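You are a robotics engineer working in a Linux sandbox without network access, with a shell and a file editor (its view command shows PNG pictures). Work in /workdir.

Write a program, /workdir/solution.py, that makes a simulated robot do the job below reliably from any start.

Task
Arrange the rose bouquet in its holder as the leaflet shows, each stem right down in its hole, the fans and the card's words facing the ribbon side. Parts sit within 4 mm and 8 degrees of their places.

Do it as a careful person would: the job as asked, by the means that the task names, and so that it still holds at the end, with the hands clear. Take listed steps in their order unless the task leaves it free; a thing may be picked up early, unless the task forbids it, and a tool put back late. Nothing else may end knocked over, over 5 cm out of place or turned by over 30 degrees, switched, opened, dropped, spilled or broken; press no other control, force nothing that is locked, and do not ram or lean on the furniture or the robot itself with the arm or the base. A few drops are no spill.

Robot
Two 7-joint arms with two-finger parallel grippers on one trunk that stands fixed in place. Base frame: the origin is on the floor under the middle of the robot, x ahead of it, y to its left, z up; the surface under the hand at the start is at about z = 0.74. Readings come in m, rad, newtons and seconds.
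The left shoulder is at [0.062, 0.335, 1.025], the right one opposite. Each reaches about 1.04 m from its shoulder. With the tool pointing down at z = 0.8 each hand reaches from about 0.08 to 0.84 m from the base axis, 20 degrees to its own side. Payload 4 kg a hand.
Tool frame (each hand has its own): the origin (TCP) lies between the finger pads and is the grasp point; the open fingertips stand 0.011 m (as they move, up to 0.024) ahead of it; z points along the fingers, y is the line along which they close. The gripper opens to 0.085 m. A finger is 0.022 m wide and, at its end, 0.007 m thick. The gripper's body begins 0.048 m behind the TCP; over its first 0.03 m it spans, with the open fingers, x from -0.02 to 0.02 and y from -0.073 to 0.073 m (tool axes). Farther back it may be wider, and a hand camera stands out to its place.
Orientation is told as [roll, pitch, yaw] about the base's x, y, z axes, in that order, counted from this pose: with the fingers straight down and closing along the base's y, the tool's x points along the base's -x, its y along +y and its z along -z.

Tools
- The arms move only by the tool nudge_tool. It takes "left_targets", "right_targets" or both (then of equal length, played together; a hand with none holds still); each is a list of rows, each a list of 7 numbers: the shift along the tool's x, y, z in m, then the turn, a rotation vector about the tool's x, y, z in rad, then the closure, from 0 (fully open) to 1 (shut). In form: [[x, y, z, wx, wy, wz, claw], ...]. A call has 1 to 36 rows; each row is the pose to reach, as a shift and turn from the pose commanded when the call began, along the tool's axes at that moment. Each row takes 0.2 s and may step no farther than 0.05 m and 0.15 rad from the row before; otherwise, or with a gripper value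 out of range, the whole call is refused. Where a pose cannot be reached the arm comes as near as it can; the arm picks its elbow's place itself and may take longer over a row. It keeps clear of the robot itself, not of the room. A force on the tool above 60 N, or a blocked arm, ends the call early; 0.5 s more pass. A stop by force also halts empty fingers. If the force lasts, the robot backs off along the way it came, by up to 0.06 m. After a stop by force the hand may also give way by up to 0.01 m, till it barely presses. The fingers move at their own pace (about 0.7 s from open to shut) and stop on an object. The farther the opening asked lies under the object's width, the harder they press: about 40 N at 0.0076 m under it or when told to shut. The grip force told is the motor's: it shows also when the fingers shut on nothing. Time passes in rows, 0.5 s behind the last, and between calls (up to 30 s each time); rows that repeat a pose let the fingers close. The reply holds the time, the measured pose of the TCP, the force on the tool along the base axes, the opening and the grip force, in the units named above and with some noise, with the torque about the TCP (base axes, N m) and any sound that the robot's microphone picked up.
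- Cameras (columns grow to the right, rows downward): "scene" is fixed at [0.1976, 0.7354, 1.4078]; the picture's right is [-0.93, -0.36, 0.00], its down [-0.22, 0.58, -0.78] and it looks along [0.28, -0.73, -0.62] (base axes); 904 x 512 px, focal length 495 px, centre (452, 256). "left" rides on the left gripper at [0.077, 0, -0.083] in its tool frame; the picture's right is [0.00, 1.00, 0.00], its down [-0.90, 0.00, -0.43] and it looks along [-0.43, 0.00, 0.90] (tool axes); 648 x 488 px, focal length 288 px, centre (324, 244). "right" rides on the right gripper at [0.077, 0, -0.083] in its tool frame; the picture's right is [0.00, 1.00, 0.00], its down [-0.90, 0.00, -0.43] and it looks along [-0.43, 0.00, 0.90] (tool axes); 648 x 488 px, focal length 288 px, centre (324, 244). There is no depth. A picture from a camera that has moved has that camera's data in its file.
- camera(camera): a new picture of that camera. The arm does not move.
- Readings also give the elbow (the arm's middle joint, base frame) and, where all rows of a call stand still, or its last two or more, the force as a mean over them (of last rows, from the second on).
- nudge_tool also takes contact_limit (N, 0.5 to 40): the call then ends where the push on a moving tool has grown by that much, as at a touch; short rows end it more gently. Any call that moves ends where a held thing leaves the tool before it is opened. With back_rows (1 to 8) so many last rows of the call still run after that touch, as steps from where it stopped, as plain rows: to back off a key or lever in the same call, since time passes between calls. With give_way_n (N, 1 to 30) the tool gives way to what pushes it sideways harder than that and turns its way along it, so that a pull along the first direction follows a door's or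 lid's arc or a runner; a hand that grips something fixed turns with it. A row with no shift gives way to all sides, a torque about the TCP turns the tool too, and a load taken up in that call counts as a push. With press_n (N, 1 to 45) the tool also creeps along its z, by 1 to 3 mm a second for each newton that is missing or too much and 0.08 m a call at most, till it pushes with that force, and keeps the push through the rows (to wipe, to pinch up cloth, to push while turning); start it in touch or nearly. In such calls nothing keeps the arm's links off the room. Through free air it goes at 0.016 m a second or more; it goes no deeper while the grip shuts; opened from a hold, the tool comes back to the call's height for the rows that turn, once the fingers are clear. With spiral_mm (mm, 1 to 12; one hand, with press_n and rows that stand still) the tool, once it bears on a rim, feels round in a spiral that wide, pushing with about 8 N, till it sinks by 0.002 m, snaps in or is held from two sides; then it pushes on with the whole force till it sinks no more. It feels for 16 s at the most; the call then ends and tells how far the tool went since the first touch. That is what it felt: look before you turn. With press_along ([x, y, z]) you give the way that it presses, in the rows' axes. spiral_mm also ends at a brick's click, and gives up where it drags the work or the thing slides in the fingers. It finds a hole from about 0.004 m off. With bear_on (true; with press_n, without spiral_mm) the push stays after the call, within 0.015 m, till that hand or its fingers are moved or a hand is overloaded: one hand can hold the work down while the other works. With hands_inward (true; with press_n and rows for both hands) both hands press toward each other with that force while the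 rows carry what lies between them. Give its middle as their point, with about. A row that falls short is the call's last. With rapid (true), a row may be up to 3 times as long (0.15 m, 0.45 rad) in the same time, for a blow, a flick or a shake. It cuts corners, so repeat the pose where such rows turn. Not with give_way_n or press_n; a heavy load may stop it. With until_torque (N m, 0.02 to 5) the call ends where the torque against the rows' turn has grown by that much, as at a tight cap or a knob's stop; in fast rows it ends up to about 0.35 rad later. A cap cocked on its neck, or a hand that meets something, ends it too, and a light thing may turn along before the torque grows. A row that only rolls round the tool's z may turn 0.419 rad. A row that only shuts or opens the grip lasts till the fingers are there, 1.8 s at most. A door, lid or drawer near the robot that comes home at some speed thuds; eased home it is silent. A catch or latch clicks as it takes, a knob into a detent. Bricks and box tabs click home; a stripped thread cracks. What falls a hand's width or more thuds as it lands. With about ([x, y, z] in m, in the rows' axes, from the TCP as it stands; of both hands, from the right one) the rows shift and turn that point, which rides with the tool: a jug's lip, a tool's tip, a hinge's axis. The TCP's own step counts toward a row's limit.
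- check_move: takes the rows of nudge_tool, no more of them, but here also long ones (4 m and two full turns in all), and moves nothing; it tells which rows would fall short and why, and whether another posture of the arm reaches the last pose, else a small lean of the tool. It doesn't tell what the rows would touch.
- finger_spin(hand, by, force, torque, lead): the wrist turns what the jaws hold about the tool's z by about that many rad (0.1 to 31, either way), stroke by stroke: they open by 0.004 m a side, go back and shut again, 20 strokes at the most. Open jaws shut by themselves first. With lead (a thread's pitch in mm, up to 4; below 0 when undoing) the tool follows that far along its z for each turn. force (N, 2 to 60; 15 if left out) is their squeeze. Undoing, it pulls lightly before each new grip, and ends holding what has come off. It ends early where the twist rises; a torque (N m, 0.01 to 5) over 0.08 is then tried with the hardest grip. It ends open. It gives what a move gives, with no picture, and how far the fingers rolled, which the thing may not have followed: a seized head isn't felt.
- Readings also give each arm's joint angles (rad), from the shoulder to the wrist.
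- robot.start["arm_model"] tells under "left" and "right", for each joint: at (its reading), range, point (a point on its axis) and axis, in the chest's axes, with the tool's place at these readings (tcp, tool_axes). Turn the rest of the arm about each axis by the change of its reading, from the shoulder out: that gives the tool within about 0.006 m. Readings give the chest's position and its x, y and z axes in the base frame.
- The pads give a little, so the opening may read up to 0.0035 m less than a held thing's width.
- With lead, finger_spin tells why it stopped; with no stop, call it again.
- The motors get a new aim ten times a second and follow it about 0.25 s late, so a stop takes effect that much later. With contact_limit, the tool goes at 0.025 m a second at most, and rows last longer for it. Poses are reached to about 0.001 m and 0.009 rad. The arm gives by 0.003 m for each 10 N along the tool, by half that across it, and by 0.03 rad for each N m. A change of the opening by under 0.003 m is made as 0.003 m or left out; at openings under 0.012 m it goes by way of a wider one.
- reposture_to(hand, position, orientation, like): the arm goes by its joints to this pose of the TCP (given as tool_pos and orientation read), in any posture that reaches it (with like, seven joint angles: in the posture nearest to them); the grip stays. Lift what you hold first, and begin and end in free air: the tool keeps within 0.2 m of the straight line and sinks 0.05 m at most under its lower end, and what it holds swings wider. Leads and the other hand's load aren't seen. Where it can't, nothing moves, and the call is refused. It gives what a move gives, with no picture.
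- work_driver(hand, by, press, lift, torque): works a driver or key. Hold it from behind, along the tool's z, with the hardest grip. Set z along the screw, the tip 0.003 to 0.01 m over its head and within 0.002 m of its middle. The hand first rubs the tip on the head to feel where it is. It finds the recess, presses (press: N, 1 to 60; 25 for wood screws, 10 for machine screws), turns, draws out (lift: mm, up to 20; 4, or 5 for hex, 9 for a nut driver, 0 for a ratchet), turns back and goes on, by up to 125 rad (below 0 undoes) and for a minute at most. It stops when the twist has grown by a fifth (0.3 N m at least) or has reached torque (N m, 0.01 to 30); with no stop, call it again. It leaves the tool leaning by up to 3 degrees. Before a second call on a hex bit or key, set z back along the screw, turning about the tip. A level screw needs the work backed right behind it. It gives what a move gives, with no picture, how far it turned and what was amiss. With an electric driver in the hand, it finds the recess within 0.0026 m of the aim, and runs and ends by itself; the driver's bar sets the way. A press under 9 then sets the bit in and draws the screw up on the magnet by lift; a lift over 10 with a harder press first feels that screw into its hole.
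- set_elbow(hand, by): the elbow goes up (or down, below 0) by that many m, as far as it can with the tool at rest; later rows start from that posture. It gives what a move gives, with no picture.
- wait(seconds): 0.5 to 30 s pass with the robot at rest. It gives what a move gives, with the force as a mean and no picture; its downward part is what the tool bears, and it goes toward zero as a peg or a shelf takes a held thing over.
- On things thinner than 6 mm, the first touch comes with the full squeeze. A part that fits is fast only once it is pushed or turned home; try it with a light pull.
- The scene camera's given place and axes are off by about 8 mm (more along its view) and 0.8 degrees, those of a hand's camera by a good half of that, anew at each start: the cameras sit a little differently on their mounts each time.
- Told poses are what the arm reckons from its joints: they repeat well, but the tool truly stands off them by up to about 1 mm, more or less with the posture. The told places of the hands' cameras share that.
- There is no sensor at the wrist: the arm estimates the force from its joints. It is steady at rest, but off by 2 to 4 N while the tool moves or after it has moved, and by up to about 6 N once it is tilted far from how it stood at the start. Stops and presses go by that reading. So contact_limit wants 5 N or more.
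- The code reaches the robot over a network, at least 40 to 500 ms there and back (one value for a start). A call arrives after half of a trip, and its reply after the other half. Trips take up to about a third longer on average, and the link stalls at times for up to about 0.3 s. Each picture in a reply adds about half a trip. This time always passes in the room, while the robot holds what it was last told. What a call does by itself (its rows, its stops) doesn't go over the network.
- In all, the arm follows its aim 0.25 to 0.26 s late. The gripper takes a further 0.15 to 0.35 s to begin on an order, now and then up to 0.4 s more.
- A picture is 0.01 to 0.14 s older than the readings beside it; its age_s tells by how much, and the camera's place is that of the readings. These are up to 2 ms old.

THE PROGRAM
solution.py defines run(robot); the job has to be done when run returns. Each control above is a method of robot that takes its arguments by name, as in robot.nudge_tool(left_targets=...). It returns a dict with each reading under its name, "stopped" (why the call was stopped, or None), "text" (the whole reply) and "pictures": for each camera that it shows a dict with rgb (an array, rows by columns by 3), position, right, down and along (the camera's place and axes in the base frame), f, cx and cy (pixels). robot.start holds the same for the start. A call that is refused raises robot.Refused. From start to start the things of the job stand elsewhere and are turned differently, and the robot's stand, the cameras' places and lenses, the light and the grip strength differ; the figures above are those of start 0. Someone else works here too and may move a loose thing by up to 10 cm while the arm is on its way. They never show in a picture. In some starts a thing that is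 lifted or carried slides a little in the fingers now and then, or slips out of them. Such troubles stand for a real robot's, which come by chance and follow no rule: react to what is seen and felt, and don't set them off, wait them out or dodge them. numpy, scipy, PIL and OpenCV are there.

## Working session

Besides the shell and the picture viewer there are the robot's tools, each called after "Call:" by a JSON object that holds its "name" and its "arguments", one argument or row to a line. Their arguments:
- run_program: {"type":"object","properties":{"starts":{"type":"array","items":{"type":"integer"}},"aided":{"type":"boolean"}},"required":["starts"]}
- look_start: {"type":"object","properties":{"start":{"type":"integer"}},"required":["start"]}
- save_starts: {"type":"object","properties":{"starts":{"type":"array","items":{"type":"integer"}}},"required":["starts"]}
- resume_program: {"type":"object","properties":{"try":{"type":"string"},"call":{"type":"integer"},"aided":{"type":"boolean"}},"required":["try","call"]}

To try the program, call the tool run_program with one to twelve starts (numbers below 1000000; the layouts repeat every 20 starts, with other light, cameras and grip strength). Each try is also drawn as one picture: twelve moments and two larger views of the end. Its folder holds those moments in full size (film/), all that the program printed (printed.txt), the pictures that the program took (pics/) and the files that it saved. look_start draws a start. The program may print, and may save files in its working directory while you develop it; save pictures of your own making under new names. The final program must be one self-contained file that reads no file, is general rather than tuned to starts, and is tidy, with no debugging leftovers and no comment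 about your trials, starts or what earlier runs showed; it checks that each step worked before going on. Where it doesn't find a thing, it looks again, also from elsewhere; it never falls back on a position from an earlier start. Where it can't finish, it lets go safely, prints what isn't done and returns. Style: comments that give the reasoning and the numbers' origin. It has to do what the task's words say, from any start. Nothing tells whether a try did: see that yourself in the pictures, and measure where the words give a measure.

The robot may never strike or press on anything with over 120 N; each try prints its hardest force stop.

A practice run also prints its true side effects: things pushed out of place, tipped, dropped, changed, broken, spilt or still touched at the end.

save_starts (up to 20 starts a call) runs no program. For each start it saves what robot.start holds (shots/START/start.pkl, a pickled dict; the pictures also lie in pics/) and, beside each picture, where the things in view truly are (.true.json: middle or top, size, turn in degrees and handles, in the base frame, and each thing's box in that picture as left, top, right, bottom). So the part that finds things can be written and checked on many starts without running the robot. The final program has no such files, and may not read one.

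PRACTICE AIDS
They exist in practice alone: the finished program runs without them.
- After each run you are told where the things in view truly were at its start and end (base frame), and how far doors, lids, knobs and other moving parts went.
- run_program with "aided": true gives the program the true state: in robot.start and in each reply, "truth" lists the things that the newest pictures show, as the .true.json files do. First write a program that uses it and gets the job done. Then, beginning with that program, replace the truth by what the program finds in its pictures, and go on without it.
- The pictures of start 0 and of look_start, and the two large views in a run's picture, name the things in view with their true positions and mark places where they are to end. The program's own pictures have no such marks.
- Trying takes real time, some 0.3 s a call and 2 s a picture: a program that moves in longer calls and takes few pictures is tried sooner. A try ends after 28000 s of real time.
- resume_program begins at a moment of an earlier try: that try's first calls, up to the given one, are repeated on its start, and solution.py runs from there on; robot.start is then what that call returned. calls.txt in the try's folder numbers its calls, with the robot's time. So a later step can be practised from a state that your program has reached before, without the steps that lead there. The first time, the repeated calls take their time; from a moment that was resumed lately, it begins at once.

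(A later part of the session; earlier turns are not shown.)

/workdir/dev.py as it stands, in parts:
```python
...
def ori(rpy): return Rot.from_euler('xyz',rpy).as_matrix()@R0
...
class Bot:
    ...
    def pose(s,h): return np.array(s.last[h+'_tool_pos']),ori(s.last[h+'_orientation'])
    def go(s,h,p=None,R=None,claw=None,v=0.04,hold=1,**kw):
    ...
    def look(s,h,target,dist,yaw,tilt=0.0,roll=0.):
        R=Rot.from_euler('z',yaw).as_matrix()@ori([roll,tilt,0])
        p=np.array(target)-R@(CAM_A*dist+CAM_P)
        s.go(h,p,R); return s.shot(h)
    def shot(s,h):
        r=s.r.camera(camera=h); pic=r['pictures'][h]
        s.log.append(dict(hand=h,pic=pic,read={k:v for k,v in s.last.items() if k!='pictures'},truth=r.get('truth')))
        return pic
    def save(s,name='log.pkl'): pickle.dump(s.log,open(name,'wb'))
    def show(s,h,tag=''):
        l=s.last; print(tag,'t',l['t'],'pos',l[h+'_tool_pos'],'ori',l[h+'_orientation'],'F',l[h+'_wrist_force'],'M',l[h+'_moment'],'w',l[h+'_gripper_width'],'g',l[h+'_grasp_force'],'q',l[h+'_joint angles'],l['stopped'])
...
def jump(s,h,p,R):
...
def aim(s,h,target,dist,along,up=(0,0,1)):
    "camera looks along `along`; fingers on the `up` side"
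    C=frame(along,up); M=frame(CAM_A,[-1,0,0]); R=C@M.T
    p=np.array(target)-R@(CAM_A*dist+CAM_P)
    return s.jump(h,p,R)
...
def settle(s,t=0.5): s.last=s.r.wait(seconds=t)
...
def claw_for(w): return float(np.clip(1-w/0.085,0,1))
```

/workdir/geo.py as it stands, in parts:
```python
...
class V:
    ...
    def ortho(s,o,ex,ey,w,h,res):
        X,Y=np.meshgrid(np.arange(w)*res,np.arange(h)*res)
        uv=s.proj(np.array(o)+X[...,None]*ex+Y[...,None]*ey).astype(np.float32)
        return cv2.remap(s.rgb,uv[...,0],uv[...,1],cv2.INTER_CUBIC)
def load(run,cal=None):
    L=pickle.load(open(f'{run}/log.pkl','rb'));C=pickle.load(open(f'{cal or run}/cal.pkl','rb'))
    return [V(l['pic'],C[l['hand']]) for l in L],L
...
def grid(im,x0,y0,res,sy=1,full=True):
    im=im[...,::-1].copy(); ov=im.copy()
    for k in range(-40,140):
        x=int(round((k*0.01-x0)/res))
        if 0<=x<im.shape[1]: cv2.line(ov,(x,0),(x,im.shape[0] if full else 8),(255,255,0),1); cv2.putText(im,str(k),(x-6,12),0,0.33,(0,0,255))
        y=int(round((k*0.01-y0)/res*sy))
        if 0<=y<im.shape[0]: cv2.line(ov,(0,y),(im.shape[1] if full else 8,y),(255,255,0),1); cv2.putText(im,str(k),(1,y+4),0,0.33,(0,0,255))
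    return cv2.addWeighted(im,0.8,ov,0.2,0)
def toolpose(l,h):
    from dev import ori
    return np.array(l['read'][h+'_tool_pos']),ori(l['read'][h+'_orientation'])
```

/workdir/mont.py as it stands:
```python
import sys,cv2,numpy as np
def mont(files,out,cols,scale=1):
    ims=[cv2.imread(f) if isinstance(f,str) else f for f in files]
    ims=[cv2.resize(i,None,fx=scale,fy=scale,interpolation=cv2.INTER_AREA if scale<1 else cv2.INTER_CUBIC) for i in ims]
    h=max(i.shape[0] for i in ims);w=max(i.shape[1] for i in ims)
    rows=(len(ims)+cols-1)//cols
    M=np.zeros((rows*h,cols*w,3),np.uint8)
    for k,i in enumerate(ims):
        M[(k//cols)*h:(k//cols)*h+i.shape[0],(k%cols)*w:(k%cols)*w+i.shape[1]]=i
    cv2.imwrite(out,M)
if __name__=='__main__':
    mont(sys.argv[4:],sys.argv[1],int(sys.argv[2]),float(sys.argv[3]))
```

View /workdir/tmp/a.png

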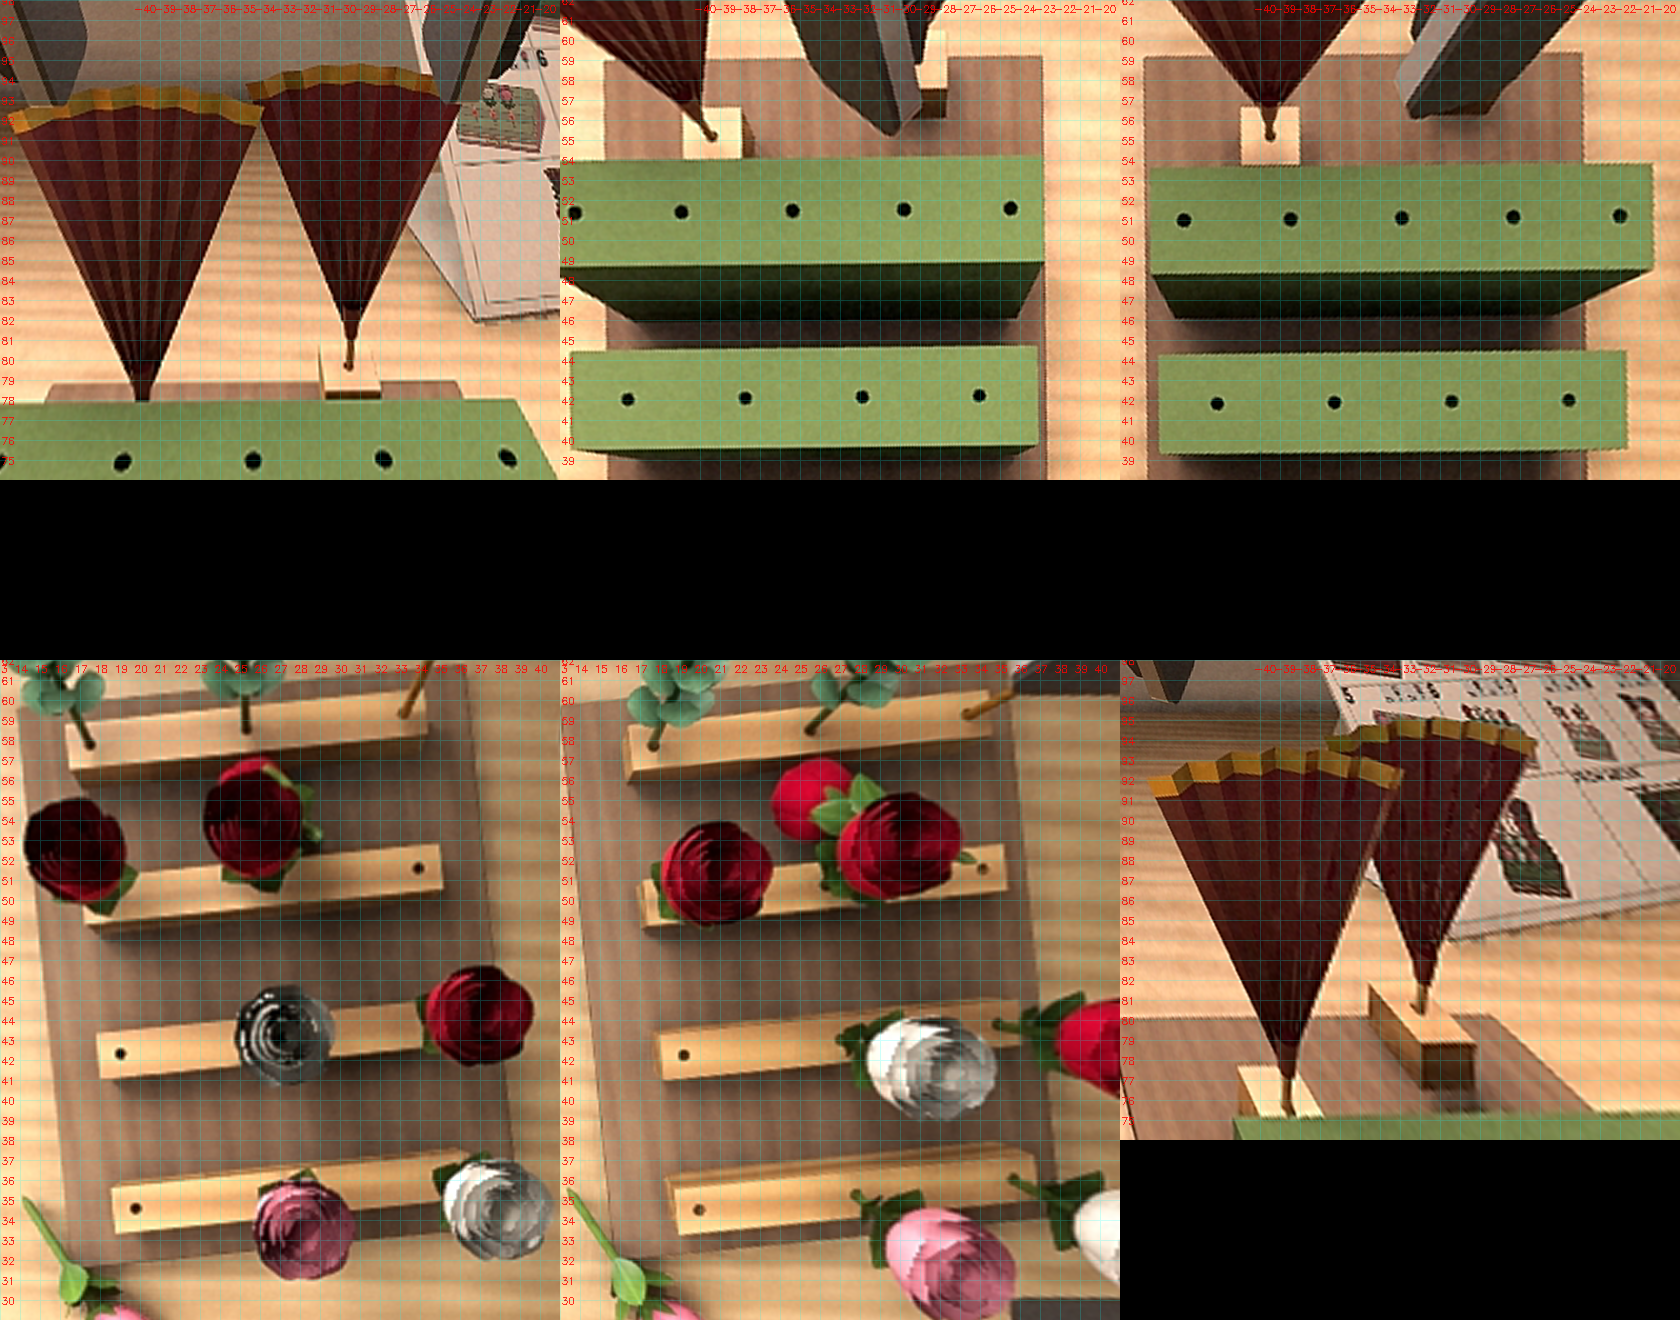

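```bash
cd /workdir; cat > solution.py <<'E'
import sys; sys.path.insert(0,'/workdir')
from dev import *
def run(robot):
    b=Bot(robot); t0=time.time()
    G=np.array([0.42,-0.2,1.1])
    b.go('left',[0.42,0.25,1.15],ori([0,0,0]))
    b.aim('left',G+[0,0,-0.05],0.2,[0,-1,-0.01])
    b.jump('right',G,ori([0,0,-0.8]))
    for name,p,yaw,top,w in (('rose',[0.361,-0.354],0.1,0.856,0.06),('euc',[0.587,-0.253],0.1,0.906,0.06),('card',[0.590,-0.332],0.1-np.pi/2,0.908,0.03)):
        R=ori([0,0,yaw]); P=np.array([*p,top-0.002])
        b.go('right',P+[0,0,0.12],R,claw=claw_for(w)); b.go('right',P+[0,0,0.04]); b.shot('right')
        b.go('right',P,contact_limit=6); b.show('right',name)
        b.go('right',claw=1,hold=3); b.show('right','shut'); b.shot('right')
        b.go('right',P+[0,0,0.04],v=0.01); b.show('right','up')
        b.go('right',[*p,1.1]); b.go('right',G,ori([0,0,0])); b.settle(); b.shot('left'); b.shot('right'); b.show('right','station')
        b.go('right',G,ori([0,0,-np.pi/2])); b.settle(); b.shot('left')
        b.go('right',[*p,1.1],R); b.go('right',P+[0,0,0.035]); b.go('right',P-[0,0,0.004],contact_limit=8); b.show('right','back')
        b.go('right',claw=claw_for(w),hold=3); b.go('right',P+[0,0,0.15])
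    b.go('right',[0.42,-0.3,1.15],ori([0,0,0]))
    b.jump('left',[0.42,0.3,1.15],ori([0,0,np.pi/2]))
    G=np.array([0.42,0.2,1.15])
    b.aim('right',G+[0,0,-0.08],0.22,[0,1,-0.01])
    h='left';p=[0.553,0.395];P=np.array([*p,0.936]);R=ori([0,0,np.pi/2]);w=0.05
    b.go(h,P+[0,0,0.12],R,claw=claw_for(w)); b.go(h,P+[0,0,0.04]); b.shot(h)
    b.go(h,P,contact_limit=6); b.show(h,'fan')
    b.go(h,claw=1,hold=3); b.show(h,'shut'); b.shot(h)
    b.go(h,P+[0,0,0.04],v=0.01); b.show(h,'up')
    b.go(h,[*p,1.15]); b.go(h,G,ori([0,0,np.pi/2])); b.settle(); b.shot('right'); b.shot(h); b.show(h,'station')
    b.go(h,G,ori([0,0,0])); b.settle(); b.shot('right')
    b.go(h,[*p,1.15],R); b.go(h,P+[0,0,0.04]); b.go(h,P-[0,0,0.004],contact_limit=8); b.show(h,'back')
    b.go(h,claw=claw_for(w),hold=3); b.go(h,P+[0,0,0.15])
    b.save()
    print(time.time()-t0)
E
```

```text
(no output)
```

Call:
{"name": "run_program", "arguments": {
  "starts": [8],
  "aided": true
}}

```text
start 8: the program ran to its end; ended at 161 s after 86 calls; force stops 0; side effects: none; picture: runs/006_start8/film.png
truly, at the start (base frame, m): bouquet holder middle [0.46, 0.063, 0.775], turned 10.0 degrees; low foam strip middle [0.343, 0.341, 0.77], turned -89.0 degrees; medium foam strip middle [0.417, 0.341, 0.78], turned -89.0 degrees; tall foam strip middle [0.491, 0.342, 0.79], turned -89.0 degrees; short rose middle [0.306, -0.166, 0.755], turned 21.0 degrees; short rose middle [0.353, -0.277, 0.802], turned -84.0 degrees; short rose middle [0.361, -0.354, 0.802], turned -84.0 degrees; short rose middle [0.369, -0.063, 0.756], turned 86.0 degrees; short rose middle [0.43, -0.269, 0.802], turned -84.0 degrees; short rose middle [0.438, -0.347, 0.802], turned -84.0 degrees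; short rose middle [0.501, -0.185, 0.802], turned -84.0 degrees; short rose middle [0.51, -0.259, 0.802], turned -81.0 degrees; short rose middle [0.531, -0.27, 0.805], turned -59.0 degrees; eucalyptus sprig middle [0.58, -0.175, 0.827], turned -84.0 degrees; eucalyptus sprig middle [0.587, -0.253, 0.827], turned -84.0 degrees; card pick middle [0.59, -0.332, 0.828], turned -84.0 degrees
truly, at the end (base frame, m): bouquet holder middle [0.46, 0.063, 0.775], turned 10.0 degrees; low foam strip middle [0.343, 0.341, 0.77], turned -89.0 degrees; medium foam strip middle [0.417, 0.341, 0.78], turned -89.0 degrees; tall foam strip middle [0.491, 0.342, 0.79], turned -89.0 degrees; short rose middle [0.306, -0.166, 0.755], turned 21.0 degrees; short rose middle [0.353, -0.277, 0.802], turned -84.0 degrees; short rose middle [0.361, -0.354, 0.802], turned -99.0 degrees; short rose middle [0.369, -0.063, 0.756], turned 86.0 degrees; short rose middle [0.429, -0.269, 0.802], turned -84.0 degrees; short rose middle [0.437, -0.347, 0.802], turned -84.0 degrees; short rose middle [0.501, -0.185, 0.802], turned -84.0 degrees; short rose middle [0.51, -0.259, 0.802], turned -82.0 degrees; short rose middle [0.531, -0.27, 0.805], turned -59.0 degrees; eucalyptus sprig middle [0.58, -0.175, 0.827], turned -84.0 degrees; eucalyptus sprig middle [0.588, -0.254, 0.827], turned -85.0 degrees; card pick middle [0.591, -0.335, 0.828], turned -84.0 degrees
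26] None
shut t 86.8 pos [0.5902, -0.3324, 0.9064] ori [0.005, 0.0, -1.47] F [0.2, 1.2, -1.6] M [-0.16, -0.23, 0.21] w 0.0019 g 36.5 q [-0.422, 0.773, -0.775, 1.4, 0.555, 1.187, 1.258] None
up t 88.9 pos [0.5896, -0.3321, 0.9468] ori [0.0, 0.0, -1.47] F [0.1, 0.8, -2.6] M [0.0, -0.09, -0.03] w 0.0019 g 36.1 q [-0.429, 0.74, -0.812, 1.328, 0.532, 1.295, 1.281] None
station t 94.6 pos [0.4197, -0.2005, 1.1002] ori [0.003, 0.0, -0.002] F [-0.6, 1.9, -0.6] M [-0.03, -0.15, 0.09] w 0.0019 g 36.9 q [-0.553, 0.456, -1.386, 1.475, 0.445, 1.573, 2.33] None
back t 105.3 pos [0.5907, -0.332, 0.9064] ori [0.005, -0.002, -1.475] F [0.3, 0.6, 6.1] M [-0.21, -0.08, 0.28] w 0.0019 g 36.8 q [-0.421, 0.777, -0.777, 1.396, 0.559, 1.19, 1.251] None
jump left dt 8.6 err [ 0.3 -0.2 -0.6] [ 0.001 -0.     0.   ] q [ 0.08  0.11  0.    1.4  -0.    1.62  1.49] dq [ 0.  0.  0. -0.  0.  0.  0.] 0.0 None
jump right dt 9.0 err [-0.1  0.2  0.6] [-0.004  0.004 -0.001] q [ 0.37  0.32 -0.    1.88  1.77 -1.02  2.05] dq [-0.03  0.   -0.04  0.    0.    0.02  0.  ] 0.0 None
fan t 135.2 pos [0.5532, 0.3945, 0.9361] ori [0.003, 0.0, 1.571] F [0.8, -0.5, 4.1] M [0.21, 0.14, -0.12] w 0.0506 g 0.1 q [-0.103, 0.539, 0.047, 1.492, -0.026, 1.112, 1.726] None
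shut t 137.8 pos [0.5533, 0.3946, 0.9364] ori [0.001, 0.0, 1.571] F [0.7, -0.6, 4.1] M [0.2, 0.13, -0.12] w 0.0038 g 38.3 q [-0.103, 0.539, 0.047, 1.492, -0.026, 1.114, 1.726] None
up t 139.8 pos [0.5527, 0.3951, 0.9764] ori [0.001, 0.0, 1.571] F [-0.1, -1.5, -1.3] M [0.23, -0.11, -0.04] w 0.0038 g 38.7 q [-0.106, 0.501, 0.044, 1.422, -0.021, 1.222, 1.723] None
station t 144.7 pos [0.4199, 0.2001, 1.1499] ori [0.001, 0.0, 1.571] F [-0.6, -2.6, -1.2] M [0.41, -0.15, -0.04] w 0.0038 g 38.8 q [0.251, 0.169, -0.115, 1.339, 0.019, 1.635, 1.208] None
STOP/short left stopped in row 3 (left hand): the force on the tool changed by as much as was asked; the commanded pose now lies on the row's line, as far along as the tool got [-0.0001 -0.0004  0.0044] d in row 3 (left hand): the force on the tool changed by as much as was asked; the commanded pose now lies on the row's line, as far along as the tool got
back t 157.2 pos [0.5529, 0.3946, 0.9364] ori [0.002, -0.002, 1.569] F [-0.5, -3.7, 1.0] M [0.5, -0.23, 0.07] w 0.0038 g 38.8 q [-0.061, 0.538, 0.113, 1.496, -0.063, 1.114, 1.759] stopped in row 3 (left hand): the force on the tool changed by as much as was asked; the commanded pose now lies on the row's line, as far along as the tool got
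73.01597738265991
```

```bash
cd /workdir; sed 's/ q \[.*\]//' runs/006*/printed.txt | cut -c1-250
```

```text
jump left dt 8.7 err [ 0.1  0.5 -0.6] [ 0.001 -0.001  0.005] 0.0 None
jump right dt 3.4 err [ 0.1 -0.1  0.3] [ 0.003 -0.005 -0.002] 0.0 None
rose t 22.3 pos [0.361, -0.3535, 0.8538] ori [-0.002, 0.0, 0.101] F [-0.1, 1.0, 0.4] M [-0.01, 0.03, 0.14] w 0.0602 g 0.0 None
shut t 24.3 pos [0.361, -0.3536, 0.8542] ori [-0.002, 0.0, 0.101] F [0.0, 1.0, 0.5] M [0.0, 0.05, 0.14] w 0.0413 g 41.8 None
up t 26.2 pos [0.3608, -0.3537, 0.8942] ori [-0.004, 0.0, 0.101] F [0.2, 1.0, -1.5] M [-0.06, 0.07, -0.05] w 0.0413 g 42.1 None
station t 31.3 pos [0.4198, -0.1998, 1.0998] ori [-0.002, -0.002, 0.002] F [-0.5, 1.5, -0.3] M [-0.16, -0.1, 0.12] w 0.0406 g 39.7 None
STOP/short right stopped in row 2 (right hand): the force on the tool changed by as much as was asked; the commanded pose now lies on the row's line, as far along as the tool got [0.0001 0.0003 0.0023] d in row 2 (right hand): the force on the tool c
back t 43.7 pos [0.3611, -0.3537, 0.8523] ori [0.003, -0.001, 0.102] F [-1.0, 0.3, 0.4] M [0.21, -0.33, 0.24] w 0.0406 g 40.2 stopped in row 2 (right hand): the force on the tool changed by as much as was asked; the commanded pose now lies on the row
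euc t 53.0 pos [0.587, -0.2535, 0.9043] ori [0.004, -0.002, 0.102] F [-1.4, 0.4, -0.1] M [0.01, -0.22, 0.25] w 0.0602 g 0.0 None
shut t 55.0 pos [0.587, -0.2535, 0.9045] ori [0.004, -0.004, 0.102] F [-1.5, 0.5, 0.1] M [0.0, -0.21, 0.24] w 0.0288 g 42.3 None
up t 57.0 pos [0.5868, -0.2535, 0.9442] ori [0.004, -0.004, 0.102] F [-1.6, 0.7, -1.2] M [0.04, -0.33, -0.07] w 0.0288 g 43.2 None
station t 61.5 pos [0.4198, -0.2002, 1.0996] ori [0.0, 0.002, 0.003] F [-1.0, 1.3, -1.5] M [-0.07, -0.17, 0.02] w 0.0288 g 42.6 None
back t 73.7 pos [0.5878, -0.2534, 0.9043] ori [0.002, -0.003, 0.096] F [-0.4, -0.4, 6.4] M [0.12, -0.04, 0.22] w 0.0288 g 42.3 None
card t 84.8 pos [0.5899, -0.3325, 0.9062] ori [0.0, 0.0, -1.469] F [-1.1, 1.1, -2.2] M [-0.17, -0.16, 0.25] w 0.0301 g 0.0 None
shut t 86.8 pos [0.5902, -0.3324, 0.9064] ori [0.005, 0.0, -1.47] F [0.2, 1.2, -1.6] M [-0.16, -0.23, 0.21] w 0.0019 g 36.5 None
up t 88.9 pos [0.5896, -0.3321, 0.9468] ori [0.0, 0.0, -1.47] F [0.1, 0.8, -2.6] M [0.0, -0.09, -0.03] w 0.0019 g 36.1 None
station t 94.6 pos [0.4197, -0.2005, 1.1002] ori [0.003, 0.0, -0.002] F [-0.6, 1.9, -0.6] M [-0.03, -0.15, 0.09] w 0.0019 g 36.9 None
back t 105.3 pos [0.5907, -0.332, 0.9064] ori [0.005, -0.002, -1.475] F [0.3, 0.6, 6.1] M [-0.21, -0.08, 0.28] w 0.0019 g 36.8 None
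jump left dt 8.6 err [ 0.3 -0.2 -0.6] [ 0.001 -0.     0.   ] 0.0 None
jump right dt 9.0 err [-0.1  0.2  0.6] [-0.004  0.004 -0.001] 0.0 None
fan t 135.2 pos [0.5532, 0.3945, 0.9361] ori [0.003, 0.0, 1.571] F [0.8, -0.5, 4.1] M [0.21, 0.14, -0.12] w 0.0506 g 0.1 None
shut t 137.8 pos [0.5533, 0.3946, 0.9364] ori [0.001, 0.0, 1.571] F [0.7, -0.6, 4.1] M [0.2, 0.13, -0.12] w 0.0038 g 38.3 None
up t 139.8 pos [0.5527, 0.3951, 0.9764] ori [0.001, 0.0, 1.571] F [-0.1, -1.5, -1.3] M [0.23, -0.11, -0.04] w 0.0038 g 38.7 None
station t 144.7 pos [0.4199, 0.2001, 1.1499] ori [0.001, 0.0, 1.571] F [-0.6, -2.6, -1.2] M [0.41, -0.15, -0.04] w 0.0038 g 38.8 None
STOP/short left stopped in row 3 (left hand): the force on the tool changed by as much as was asked; the commanded pose now lies on the row's line, as far along as the tool got [-0.0001 -0.0004  0.0044] d in row 3 (left hand): the force on the tool c
back t 157.2 pos [0.5529, 0.3946, 0.9364] ori [0.002, -0.002, 1.569] F [-0.5, -3.7, 1.0] M [0.5, -0.23, 0.07] w 0.0038 g 38.8 stopped in row 3 (left hand): the force on the tool changed by as much as was asked; the commanded pose now lies on the row'
73.01597738265991
```

```bash
cd /workdir; cat > t1.py <<'E'
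from geo import *
W,L=load('runs/006_start8','runs/004_start8')
o=[];own=[];r=0.0004
for i,(v,l) in enumerate(zip(W,L)):
    h='right' if i<15 else 'left'
    if l['hand']==h:
        if i%5==3 : own.append(v.rgb[::-1,::-1,::-1])
        continue
    p,R=toolpose(l,h)
    d=R.T@(v.c-p);k=0 if abs(d[1])>abs(d[0]) else 1
    wd=0.07 if i==17 else 0.04
    im=v.ortho(p-wd*R[:,k]-0.02*R[:,2],R[:,k],R[:,2],int(2*wd/r),570,r)
    im=(255*(im/255.)**0.7).astype(np.uint8)
    o.append(grid(im,-wd,-0.02,r))
cv2.imwrite('tmp/a.png',cv2.resize(np.hstack(o),None,fx=1.1,fy=1.1))
mont(own,'tmp/b.png',2)
E
python3 t1.py
```

```text
(no output)
```

View /workdir/tmp/a.png

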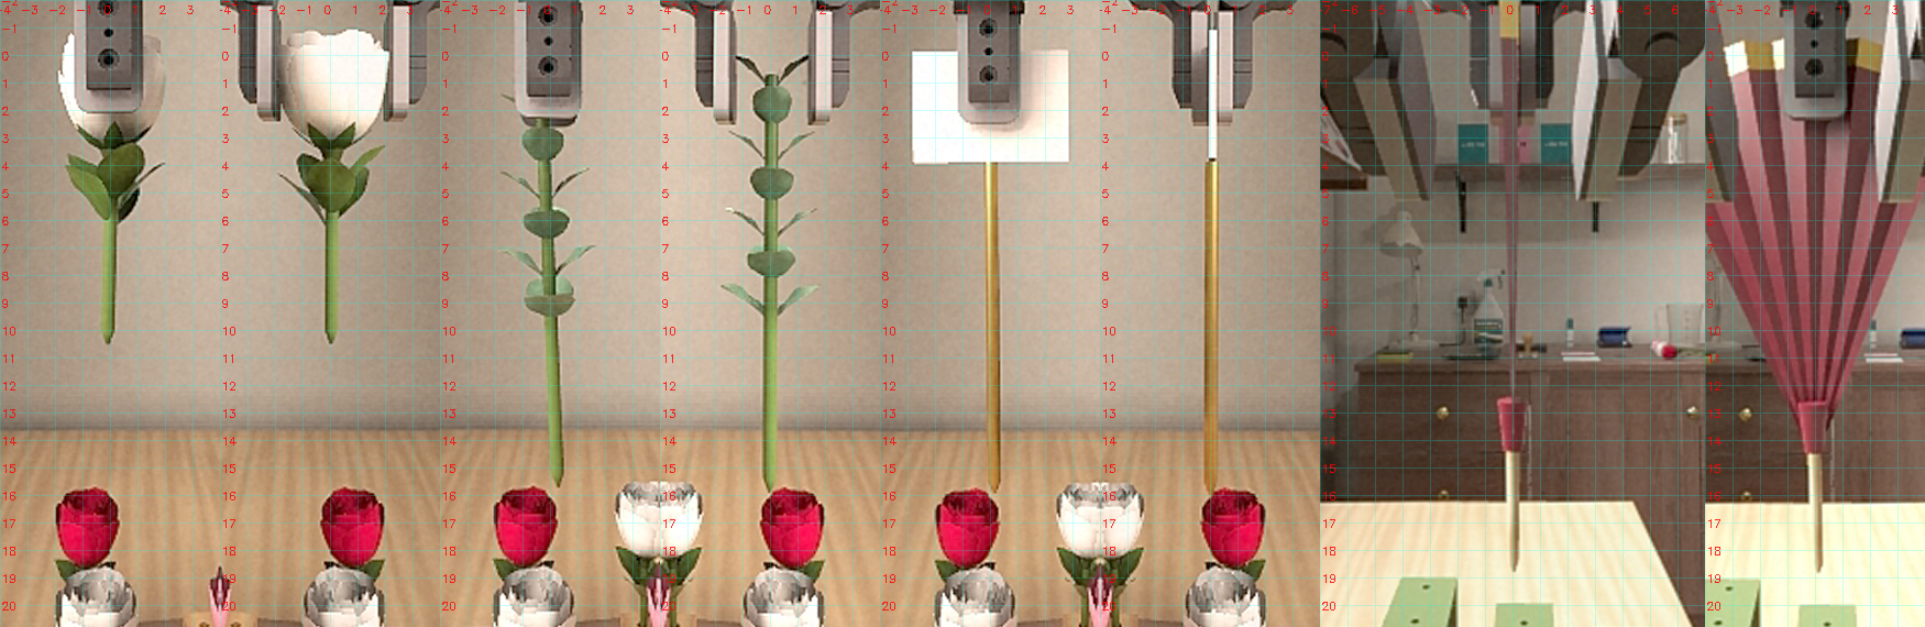

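View /workdir/tmp/b.png

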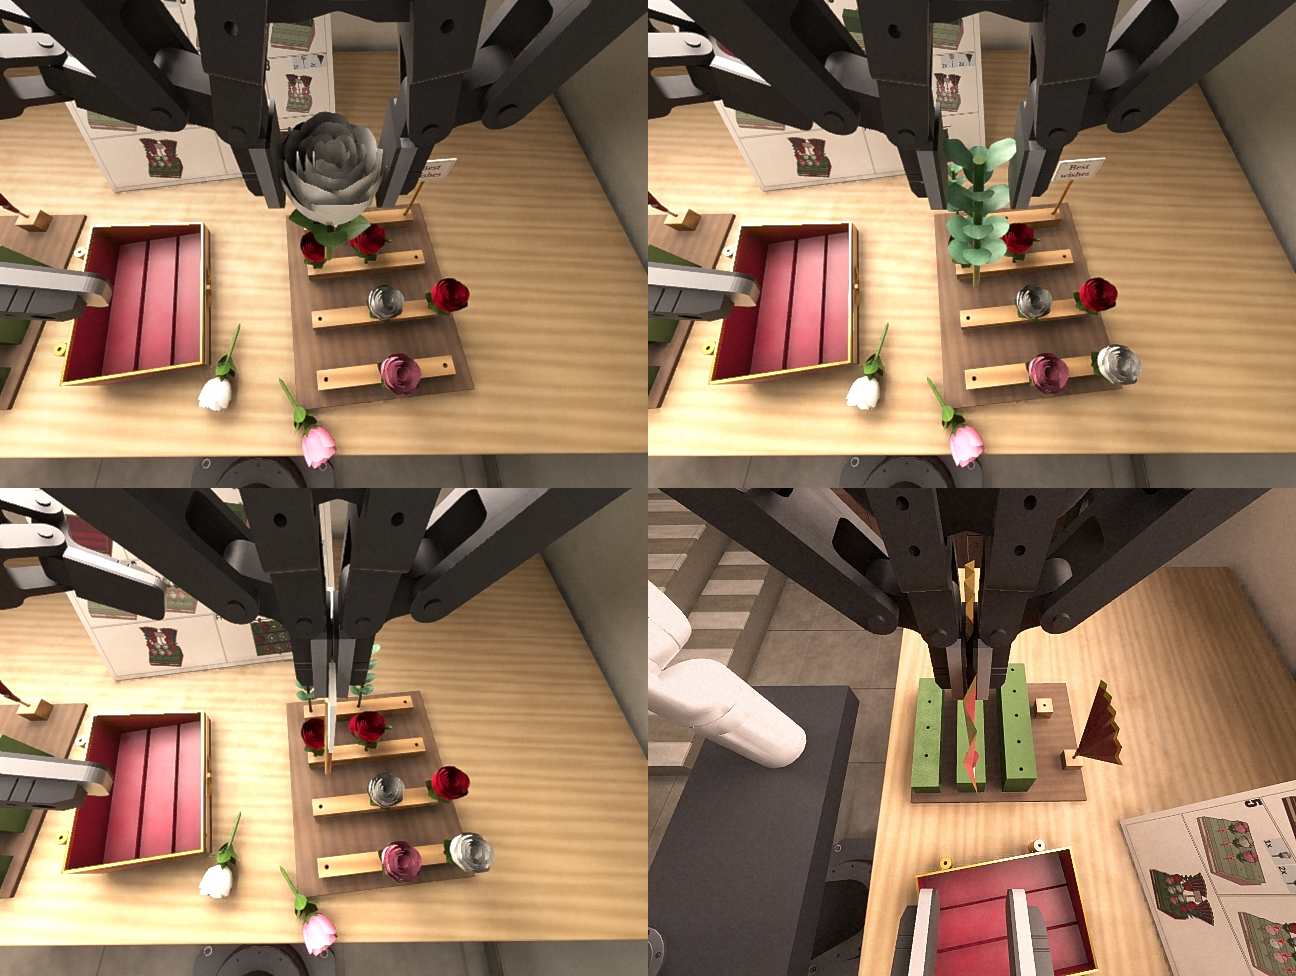

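```bash
cd /workdir
cat > solution.py <<'E'
import sys; sys.path.insert(0,'/workdir')
from dev import *
def run(robot):
    b=Bot(robot); t0=time.time()
    h='left'; hy=np.radians(10); Hc=np.array([0.4597,0.063]); ey=np.array([-np.sin(hy),np.cos(hy)]); ex=np.array([np.cos(hy),np.sin(hy)])
    b.go('right',[0.42,-0.35,1.1],ori([0,0,0]))
    for c,ht,by in (([0.3419,0.341],0.044,-0.0565),([0.4159,0.3416],0.064,-0.007),([0.490,0.3424],0.084,0.0425)):
        R=ori([0,0,np.radians(90.7)]); P=np.array([*c,0.748+ht-0.013+0.022])
        b.go(h,P+[0,0,0.15],R,claw=claw_for(0.062)); b.go(h,P+[0,0,0.02]); b.go(h,P,contact_limit=6)
        b.go(h,claw=1,hold=3); b.show(h,'shut'); b.go(h,[*c,0.95]); b.shot(h)
        Q=np.array([*(Hc+ey*by),P[2]-0.005]); R=ori([0,0,hy])
        b.go(h,[*Q[:2],0.95],R); b.go(h,Q+[0,0,0.075]); b.settle(); b.shot(h);  b.show(h,'over')
        b.go(h,Q-[0,0,0.006],contact_limit=8); b.show(h,'in'); print('  depth err',b.pose(h)[0][2]-Q[2])
        b.go(h,claw=claw_for(0.056),hold=3); b.go(h,Q+[0,0,0.15])
    b.look(h,[*Hc,0.8],0.22,0.2,0.43); b.look(h,[*Hc,0.8],0.22,1.2,0.2)
    b.go(h,[0.35,0.4,1.1],ori([0,0,0]))
    h='right';R=ori([0,0,0.1]); P=np.array([0.361,-0.354,0.854])
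    b.go(h,P+[0,0,0.12],R,claw=claw_for(0.06)); b.go(h,P+[0,0,0.02]); b.go(h,P,contact_limit=6); b.go(h,claw=1,hold=3); b.go(h,P+[0,0,0.15])
    T=np.array([*(Hc+ey*-0.0565),0.743+0.044+0.106]); R=ori([0,0,hy])
    b.go(h,[*T[:2],1.0],R); b.go(h,T+[0,0,0.02]); b.shot(h)
    for o in [(0,0)]+[(k,0) for k in(1,-1,2,-2,3,-3)]+[(0,k) for k in(1,-1,2,-2,3,-3)]:
        U=T+[*(ex*o[0]+ey*o[1]),0]*np.array([.001,.001,0])
        b.go(h,U+[0,0,0.006]); b.go(h,U-[0,0,0.012],contact_limit=6); b.show(h,o); print('  >>',o,'depth',round(1000*(T[2]-b.pose(h)[0][2]),1)); b.go(h,U+[0,0,0.006]); b.shot(h)
    b.go(h,T+[0,0,0.006]); b.go(h,T-[0,0,0.05],contact_limit=10); b.show(h);print('  >> depth',round(1000*(T[2]-b.pose(h)[0][2]),1))
    b.go(h,claw=claw_for(0.052),hold=3); b.go(h,T+[0,0,0.15]);b.shot(h)
    b.save()
    print(time.time()-t0)
E
```

```text
(no output)
```

Call:
{"name": "run_program", "arguments": {
  "starts": [8],
  "aided": true
}}

```text
start 8: the program ran to its end; ended at 143 s after 110 calls; force stops 0; side effects: none; picture: runs/007_start8/film.png
truly, at the start (base frame, m): bouquet holder middle [0.46, 0.063, 0.775], turned 10.0 degrees; low foam strip middle [0.343, 0.341, 0.77], turned -89.0 degrees; medium foam strip middle [0.417, 0.341, 0.78], turned -89.0 degrees; tall foam strip middle [0.491, 0.342, 0.79], turned -89.0 degrees; short rose middle [0.306, -0.166, 0.755], turned 21.0 degrees; short rose middle [0.353, -0.277, 0.802], turned -84.0 degrees; short rose middle [0.361, -0.354, 0.802], turned -84.0 degrees; short rose middle [0.369, -0.063, 0.756], turned 86.0 degrees; short rose middle [0.43, -0.269, 0.802], turned -84.0 degrees; short rose middle [0.438, -0.347, 0.802], turned -84.0 degrees; short rose middle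 [0.501, -0.185, 0.802], turned -84.0 degrees; short rose middle [0.51, -0.259, 0.802], turned -81.0 degrees; short rose middle [0.531, -0.27, 0.805], turned -59.0 degrees; eucalyptus sprig middle [0.58, -0.175, 0.827], turned -84.0 degrees; eucalyptus sprig middle [0.587, -0.253, 0.827], turned -84.0 degrees; card pick middle [0.59, -0.332, 0.828], turned -84.0 degrees
truly, at the end (base frame, m): bouquet holder middle [0.46, 0.063, 0.775], turned 10.0 degrees; low foam strip middle [0.469, 0.007, 0.768], turned -170.0 degrees; medium foam strip middle [0.461, 0.056, 0.778], turned -170.0 degrees; tall foam strip middle [0.452, 0.105, 0.788], turned -170.0 degrees; short rose middle [0.306, -0.166, 0.755], turned 21.0 degrees; short rose middle [0.353, -0.277, 0.802], turned -84.0 degrees; short rose middle [0.449, 0.004, 0.833], turned -84.0 degrees; short rose middle [0.369, -0.063, 0.756], turned 86.0 degrees; short rose middle [0.43, -0.269, 0.802], turned -84.0 degrees; short rose middle [0.437, -0.347, 0.802], turned -84.0 degrees; short rose middle [0.501, -0.185, 0.802], turned -84.0 degrees; short rose middle [0.51, -0.259, 0.802], turned -82.0 degrees; short rose middle [0.531, -0.27, 0.805], turned -59.0 degrees; eucalyptus sprig middle [0.58, -0.175, 0.827], turned -84.0 degrees; eucalyptus sprig middle [0.587, -0.253, 0.827], turned -84.0 degrees; card pick middle [0.59, -0.332, 0.828], turned -84.0 degrees
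057, 0.8943] ori [0.002, -0.002, 0.176] F [0.4, 0.5, 0.4] M [0.02, 0.13, 0.19] w 0.0406 g 40.3 q [0.19, 0.867, -0.969, 1.41, 0.726, 1.241, 2.091] stopped in row 1 (right hand): the force on the tool changed by as much as was asked; the commanded pose now lies on the row's line, as far along as the tool got
  >> (0, -2) depth -1.3
STOP/short right stopped in row 1 (right hand): the force on the tool changed by as much as was asked; the commanded pose now lies on the row's line, as far along as the tool got [0.0003 0.0002 0.0131] d in row 1 (right hand): the force on the tool changed by as much as was asked; the commanded pose now lies on the row's line, as far along as the tool got
(0, 3) t 133.0 pos [0.4693, 0.0105, 0.8941] ori [0.002, -0.002, 0.176] F [1.0, -0.2, 0.6] M [0.12, 0.12, 0.05] w 0.0406 g 40.4 q [0.204, 0.871, -0.965, 1.4, 0.726, 1.244, 2.089] stopped in row 1 (right hand): the force on the tool changed by as much as was asked; the commanded pose now lies on the row's line, as far along as the tool got
  >> (0, 3) depth -1.1
STOP/short right stopped in row 1 (right hand): the force on the tool changed by as much as was asked; the commanded pose now lies on the row's line, as far along as the tool got [-0.0001  0.0001  0.0134] d in row 1 (right hand): the force on the tool changed by as much as was asked; the commanded pose now lies on the row's line, as far along as the tool got
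(0, -3) t 136.4 pos [0.4699, 0.0045, 0.8944] ori [0.002, -0.002, 0.174] F [2.1, -0.6, 0.2] M [0.2, 0.23, 0.03] w 0.0406 g 40.2 q [0.188, 0.864, -0.965, 1.412, 0.723, 1.237, 2.094] stopped in row 1 (right hand): the force on the tool changed by as much as was asked; the commanded pose now lies on the row's line, as far along as the tool got
  >> (0, -3) depth -1.4
STOP/short right stopped in row 1 (right hand): the force on the tool changed by as much as was asked; the commanded pose now lies on the row's line, as far along as the tool got [-0.0002 -0.0002  0.0492] d in row 1 (right hand): the force on the tool changed by as much as was asked; the commanded pose now lies on the row's line, as far along as the tool got
 t 140.0 pos [0.4693, 0.0072, 0.8922] ori [0.0, 0.0, 0.174] F [0.1, 1.0, 0.4] M [0.14, 0.13, 0.1] w 0.0406 g 40.1 q [0.197, 0.867, -0.96, 1.41, 0.723, 1.236, 2.091] stopped in row 1 (right hand): the force on the tool changed by as much as was asked; the commanded pose now lies on the row's line, as far along as the tool got
  >> depth 0.8
84.3169813156128
```

```bash
cd /workdir; sed 's/ q \[.*\]//' runs/007*/printed.txt | grep -v STOP| cut -c1-150
```

```text
shut t 10.9 pos [0.3424, 0.3405, 0.8032] ori [-0.002, 0.0, 1.583] F [0.9, -2.1, 6.4] M [0.27, 0.03, -0.09] w 0.025 g 38.8 None
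over t 18.1 pos [0.4695, 0.0074, 0.8706] ori [-0.002, -0.005, 0.176] F [0.7, -3.3, 1.3] M [0.43, 0.09, -0.01] w 0.025 g 38.9 None
in t 22.1 pos [0.4698, 0.0065, 0.801] ori [0.0, -0.002, 0.175] F [0.3, -1.6, 2.3] M [0.27, 0.02, -0.09] w 0.025 g 39.2 stopped in row 3 (left hand): t
  depth err 0.0050000000000000044
shut t 34.9 pos [0.4162, 0.3416, 0.823] ori [-0.002, 0.002, 1.581] F [0.2, -2.4, 5.3] M [0.21, -0.02, -0.1] w 0.025 g 40.7 None
over t 41.9 pos [0.461, 0.0567, 0.8913] ori [0.002, 0.0, 0.176] F [1.5, -1.7, 0.5] M [0.17, 0.18, -0.14] w 0.025 g 40.9 None
in t 45.9 pos [0.4612, 0.0564, 0.8207] ori [0.0, 0.0, 0.176] F [2.0, -2.1, 2.7] M [0.18, 0.29, -0.13] w 0.025 g 40.5 stopped in row 3 (left hand): the
  depth err 0.0046999999999999265
shut t 58.3 pos [0.4905, 0.3425, 0.8424] ori [0.0, 0.001, 1.581] F [0.9, -2.1, 6.4] M [0.28, 0.23, -0.24] w 0.025 g 41.8 None
over t 64.9 pos [0.4522, 0.1054, 0.9107] ori [0.0, 0.002, 0.172] F [-0.2, -0.4, 0.3] M [0.25, -0.27, -0.13] w 0.025 g 41.6 None
in t 68.9 pos [0.452, 0.1056, 0.8407] ori [0.002, 0.004, 0.169] F [-0.1, -1.8, 2.3] M [0.22, -0.14, -0.03] w 0.025 g 41.4 stopped in row 3 (left hand)
  depth err 0.0047000000000000375
(0, 0) t 95.2 pos [0.469, 0.0074, 0.8804] ori [0.002, -0.002, 0.174] F [-1.0, 1.1, -0.3] M [-0.04, -0.22, 0.11] w 0.0406 g 40.4 None
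  >> (0, 0) depth 12.6
(1, 0) t 98.9 pos [0.4693, 0.0074, 0.8804] ori [0.002, 0.0, 0.174] F [-0.9, 1.9, -0.1] M [-0.15, -0.09, 0.28] w 0.0406 g 40.3 None
  >> (1, 0) depth 12.6
(-1, 0) t 102.6 pos [0.4679, 0.007, 0.8808] ori [0.002, -0.002, 0.176] F [-0.8, 0.3, -1.1] M [0.07, -0.07, 0.28] w 0.0406 g 40.5 None
  >> (-1, 0) depth 12.2
(2, 0) t 105.9 pos [0.4707, 0.0072, 0.8946] ori [0.002, -0.002, 0.176] F [-0.4, 1.3, -1.0] M [0.07, 0.13, 0.15] w 0.0406 g 40.5 stopped in row 1 (righ
  >> (2, 0) depth -1.6
(-2, 0) t 109.5 pos [0.4673, 0.0072, 0.8804] ori [0.002, -0.002, 0.176] F [-2.5, 2.1, -1.5] M [-0.28, -0.48, 0.25] w 0.0406 g 40.4 None
  >> (-2, 0) depth 12.6
(3, 0) t 112.8 pos [0.4724, 0.0083, 0.8944] ori [0.002, -0.002, 0.176] F [-1.0, 0.7, -0.1] M [-0.03, -0.18, 0.09] w 0.0406 g 40.9 stopped in row 1 (ri
  >> (3, 0) depth -1.4
(-3, 0) t 116.5 pos [0.4667, 0.0067, 0.8811] ori [0.002, -0.002, 0.176] F [-0.3, 1.9, -0.3] M [-0.22, 0.03, 0.26] w 0.0406 g 40.5 None
  >> (-3, 0) depth 11.9
(0, 1) t 119.8 pos [0.4694, 0.0082, 0.8943] ori [0.002, -0.002, 0.176] F [-1.8, 1.4, 0.4] M [-0.17, -0.21, 0.11] w 0.0406 g 39.8 stopped in row 1 (rig
  >> (0, 1) depth -1.3
(0, -1) t 123.1 pos [0.4696, 0.0071, 0.8952] ori [0.002, -0.002, 0.176] F [-0.6, 0.5, 0.4] M [0.08, -0.04, 0.11] w 0.0406 g 40.1 stopped in row 1 (rig
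  >> (0, -1) depth -2.2
(0, 2) t 126.4 pos [0.4694, 0.0087, 0.8941] ori [0.002, -0.002, 0.176] F [-0.8, 0.2, 1.4] M [-0.09, -0.19, 0.13] w 0.0406 g 40.4 stopped in row 1 (rig
  >> (0, 2) depth -1.1
(0, -2) t 129.7 pos [0.4696, 0.0057, 0.8943] ori [0.002, -0.002, 0.176] F [0.4, 0.5, 0.4] M [0.02, 0.13, 0.19] w 0.0406 g 40.3 stopped in row 1 (right
  >> (0, -2) depth -1.3
(0, 3) t 133.0 pos [0.4693, 0.0105, 0.8941] ori [0.002, -0.002, 0.176] F [1.0, -0.2, 0.6] M [0.12, 0.12, 0.05] w 0.0406 g 40.4 stopped in row 1 (right
  >> (0, 3) depth -1.1
(0, -3) t 136.4 pos [0.4699, 0.0045, 0.8944] ori [0.002, -0.002, 0.174] F [2.1, -0.6, 0.2] M [0.2, 0.23, 0.03] w 0.0406 g 40.2 stopped in row 1 (right
  >> (0, -3) depth -1.4
 t 140.0 pos [0.4693, 0.0072, 0.8922] ori [0.0, 0.0, 0.174] F [0.1, 1.0, 0.4] M [0.14, 0.13, 0.1] w 0.0406 g 40.1 stopped in row 1 (right hand): the f
  >> depth 0.8
84.3169813156128
```

```bash
cd /workdir; cat > t1.py <<'E'
from geo import *
W,L=load('runs/007_start8','runs/004_start8')
im=lambda i:W[i].rgb[::-1,::-1,::-1]
o=[im(i)[120:330,264:384] for i in range(8,23)]
mont(o,'tmp/b.png',8,2)
mont([im(i) for i in (0,3,6)],'tmp/a.png',3)
a=cv2.imread('tmp/a.png');b=cv2.imread('tmp/b.png');cv2.imwrite('tmp/a.png',np.vstack([a[:,:1920],b]))
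E
python3 t1.py
```

```text
(no output)
```

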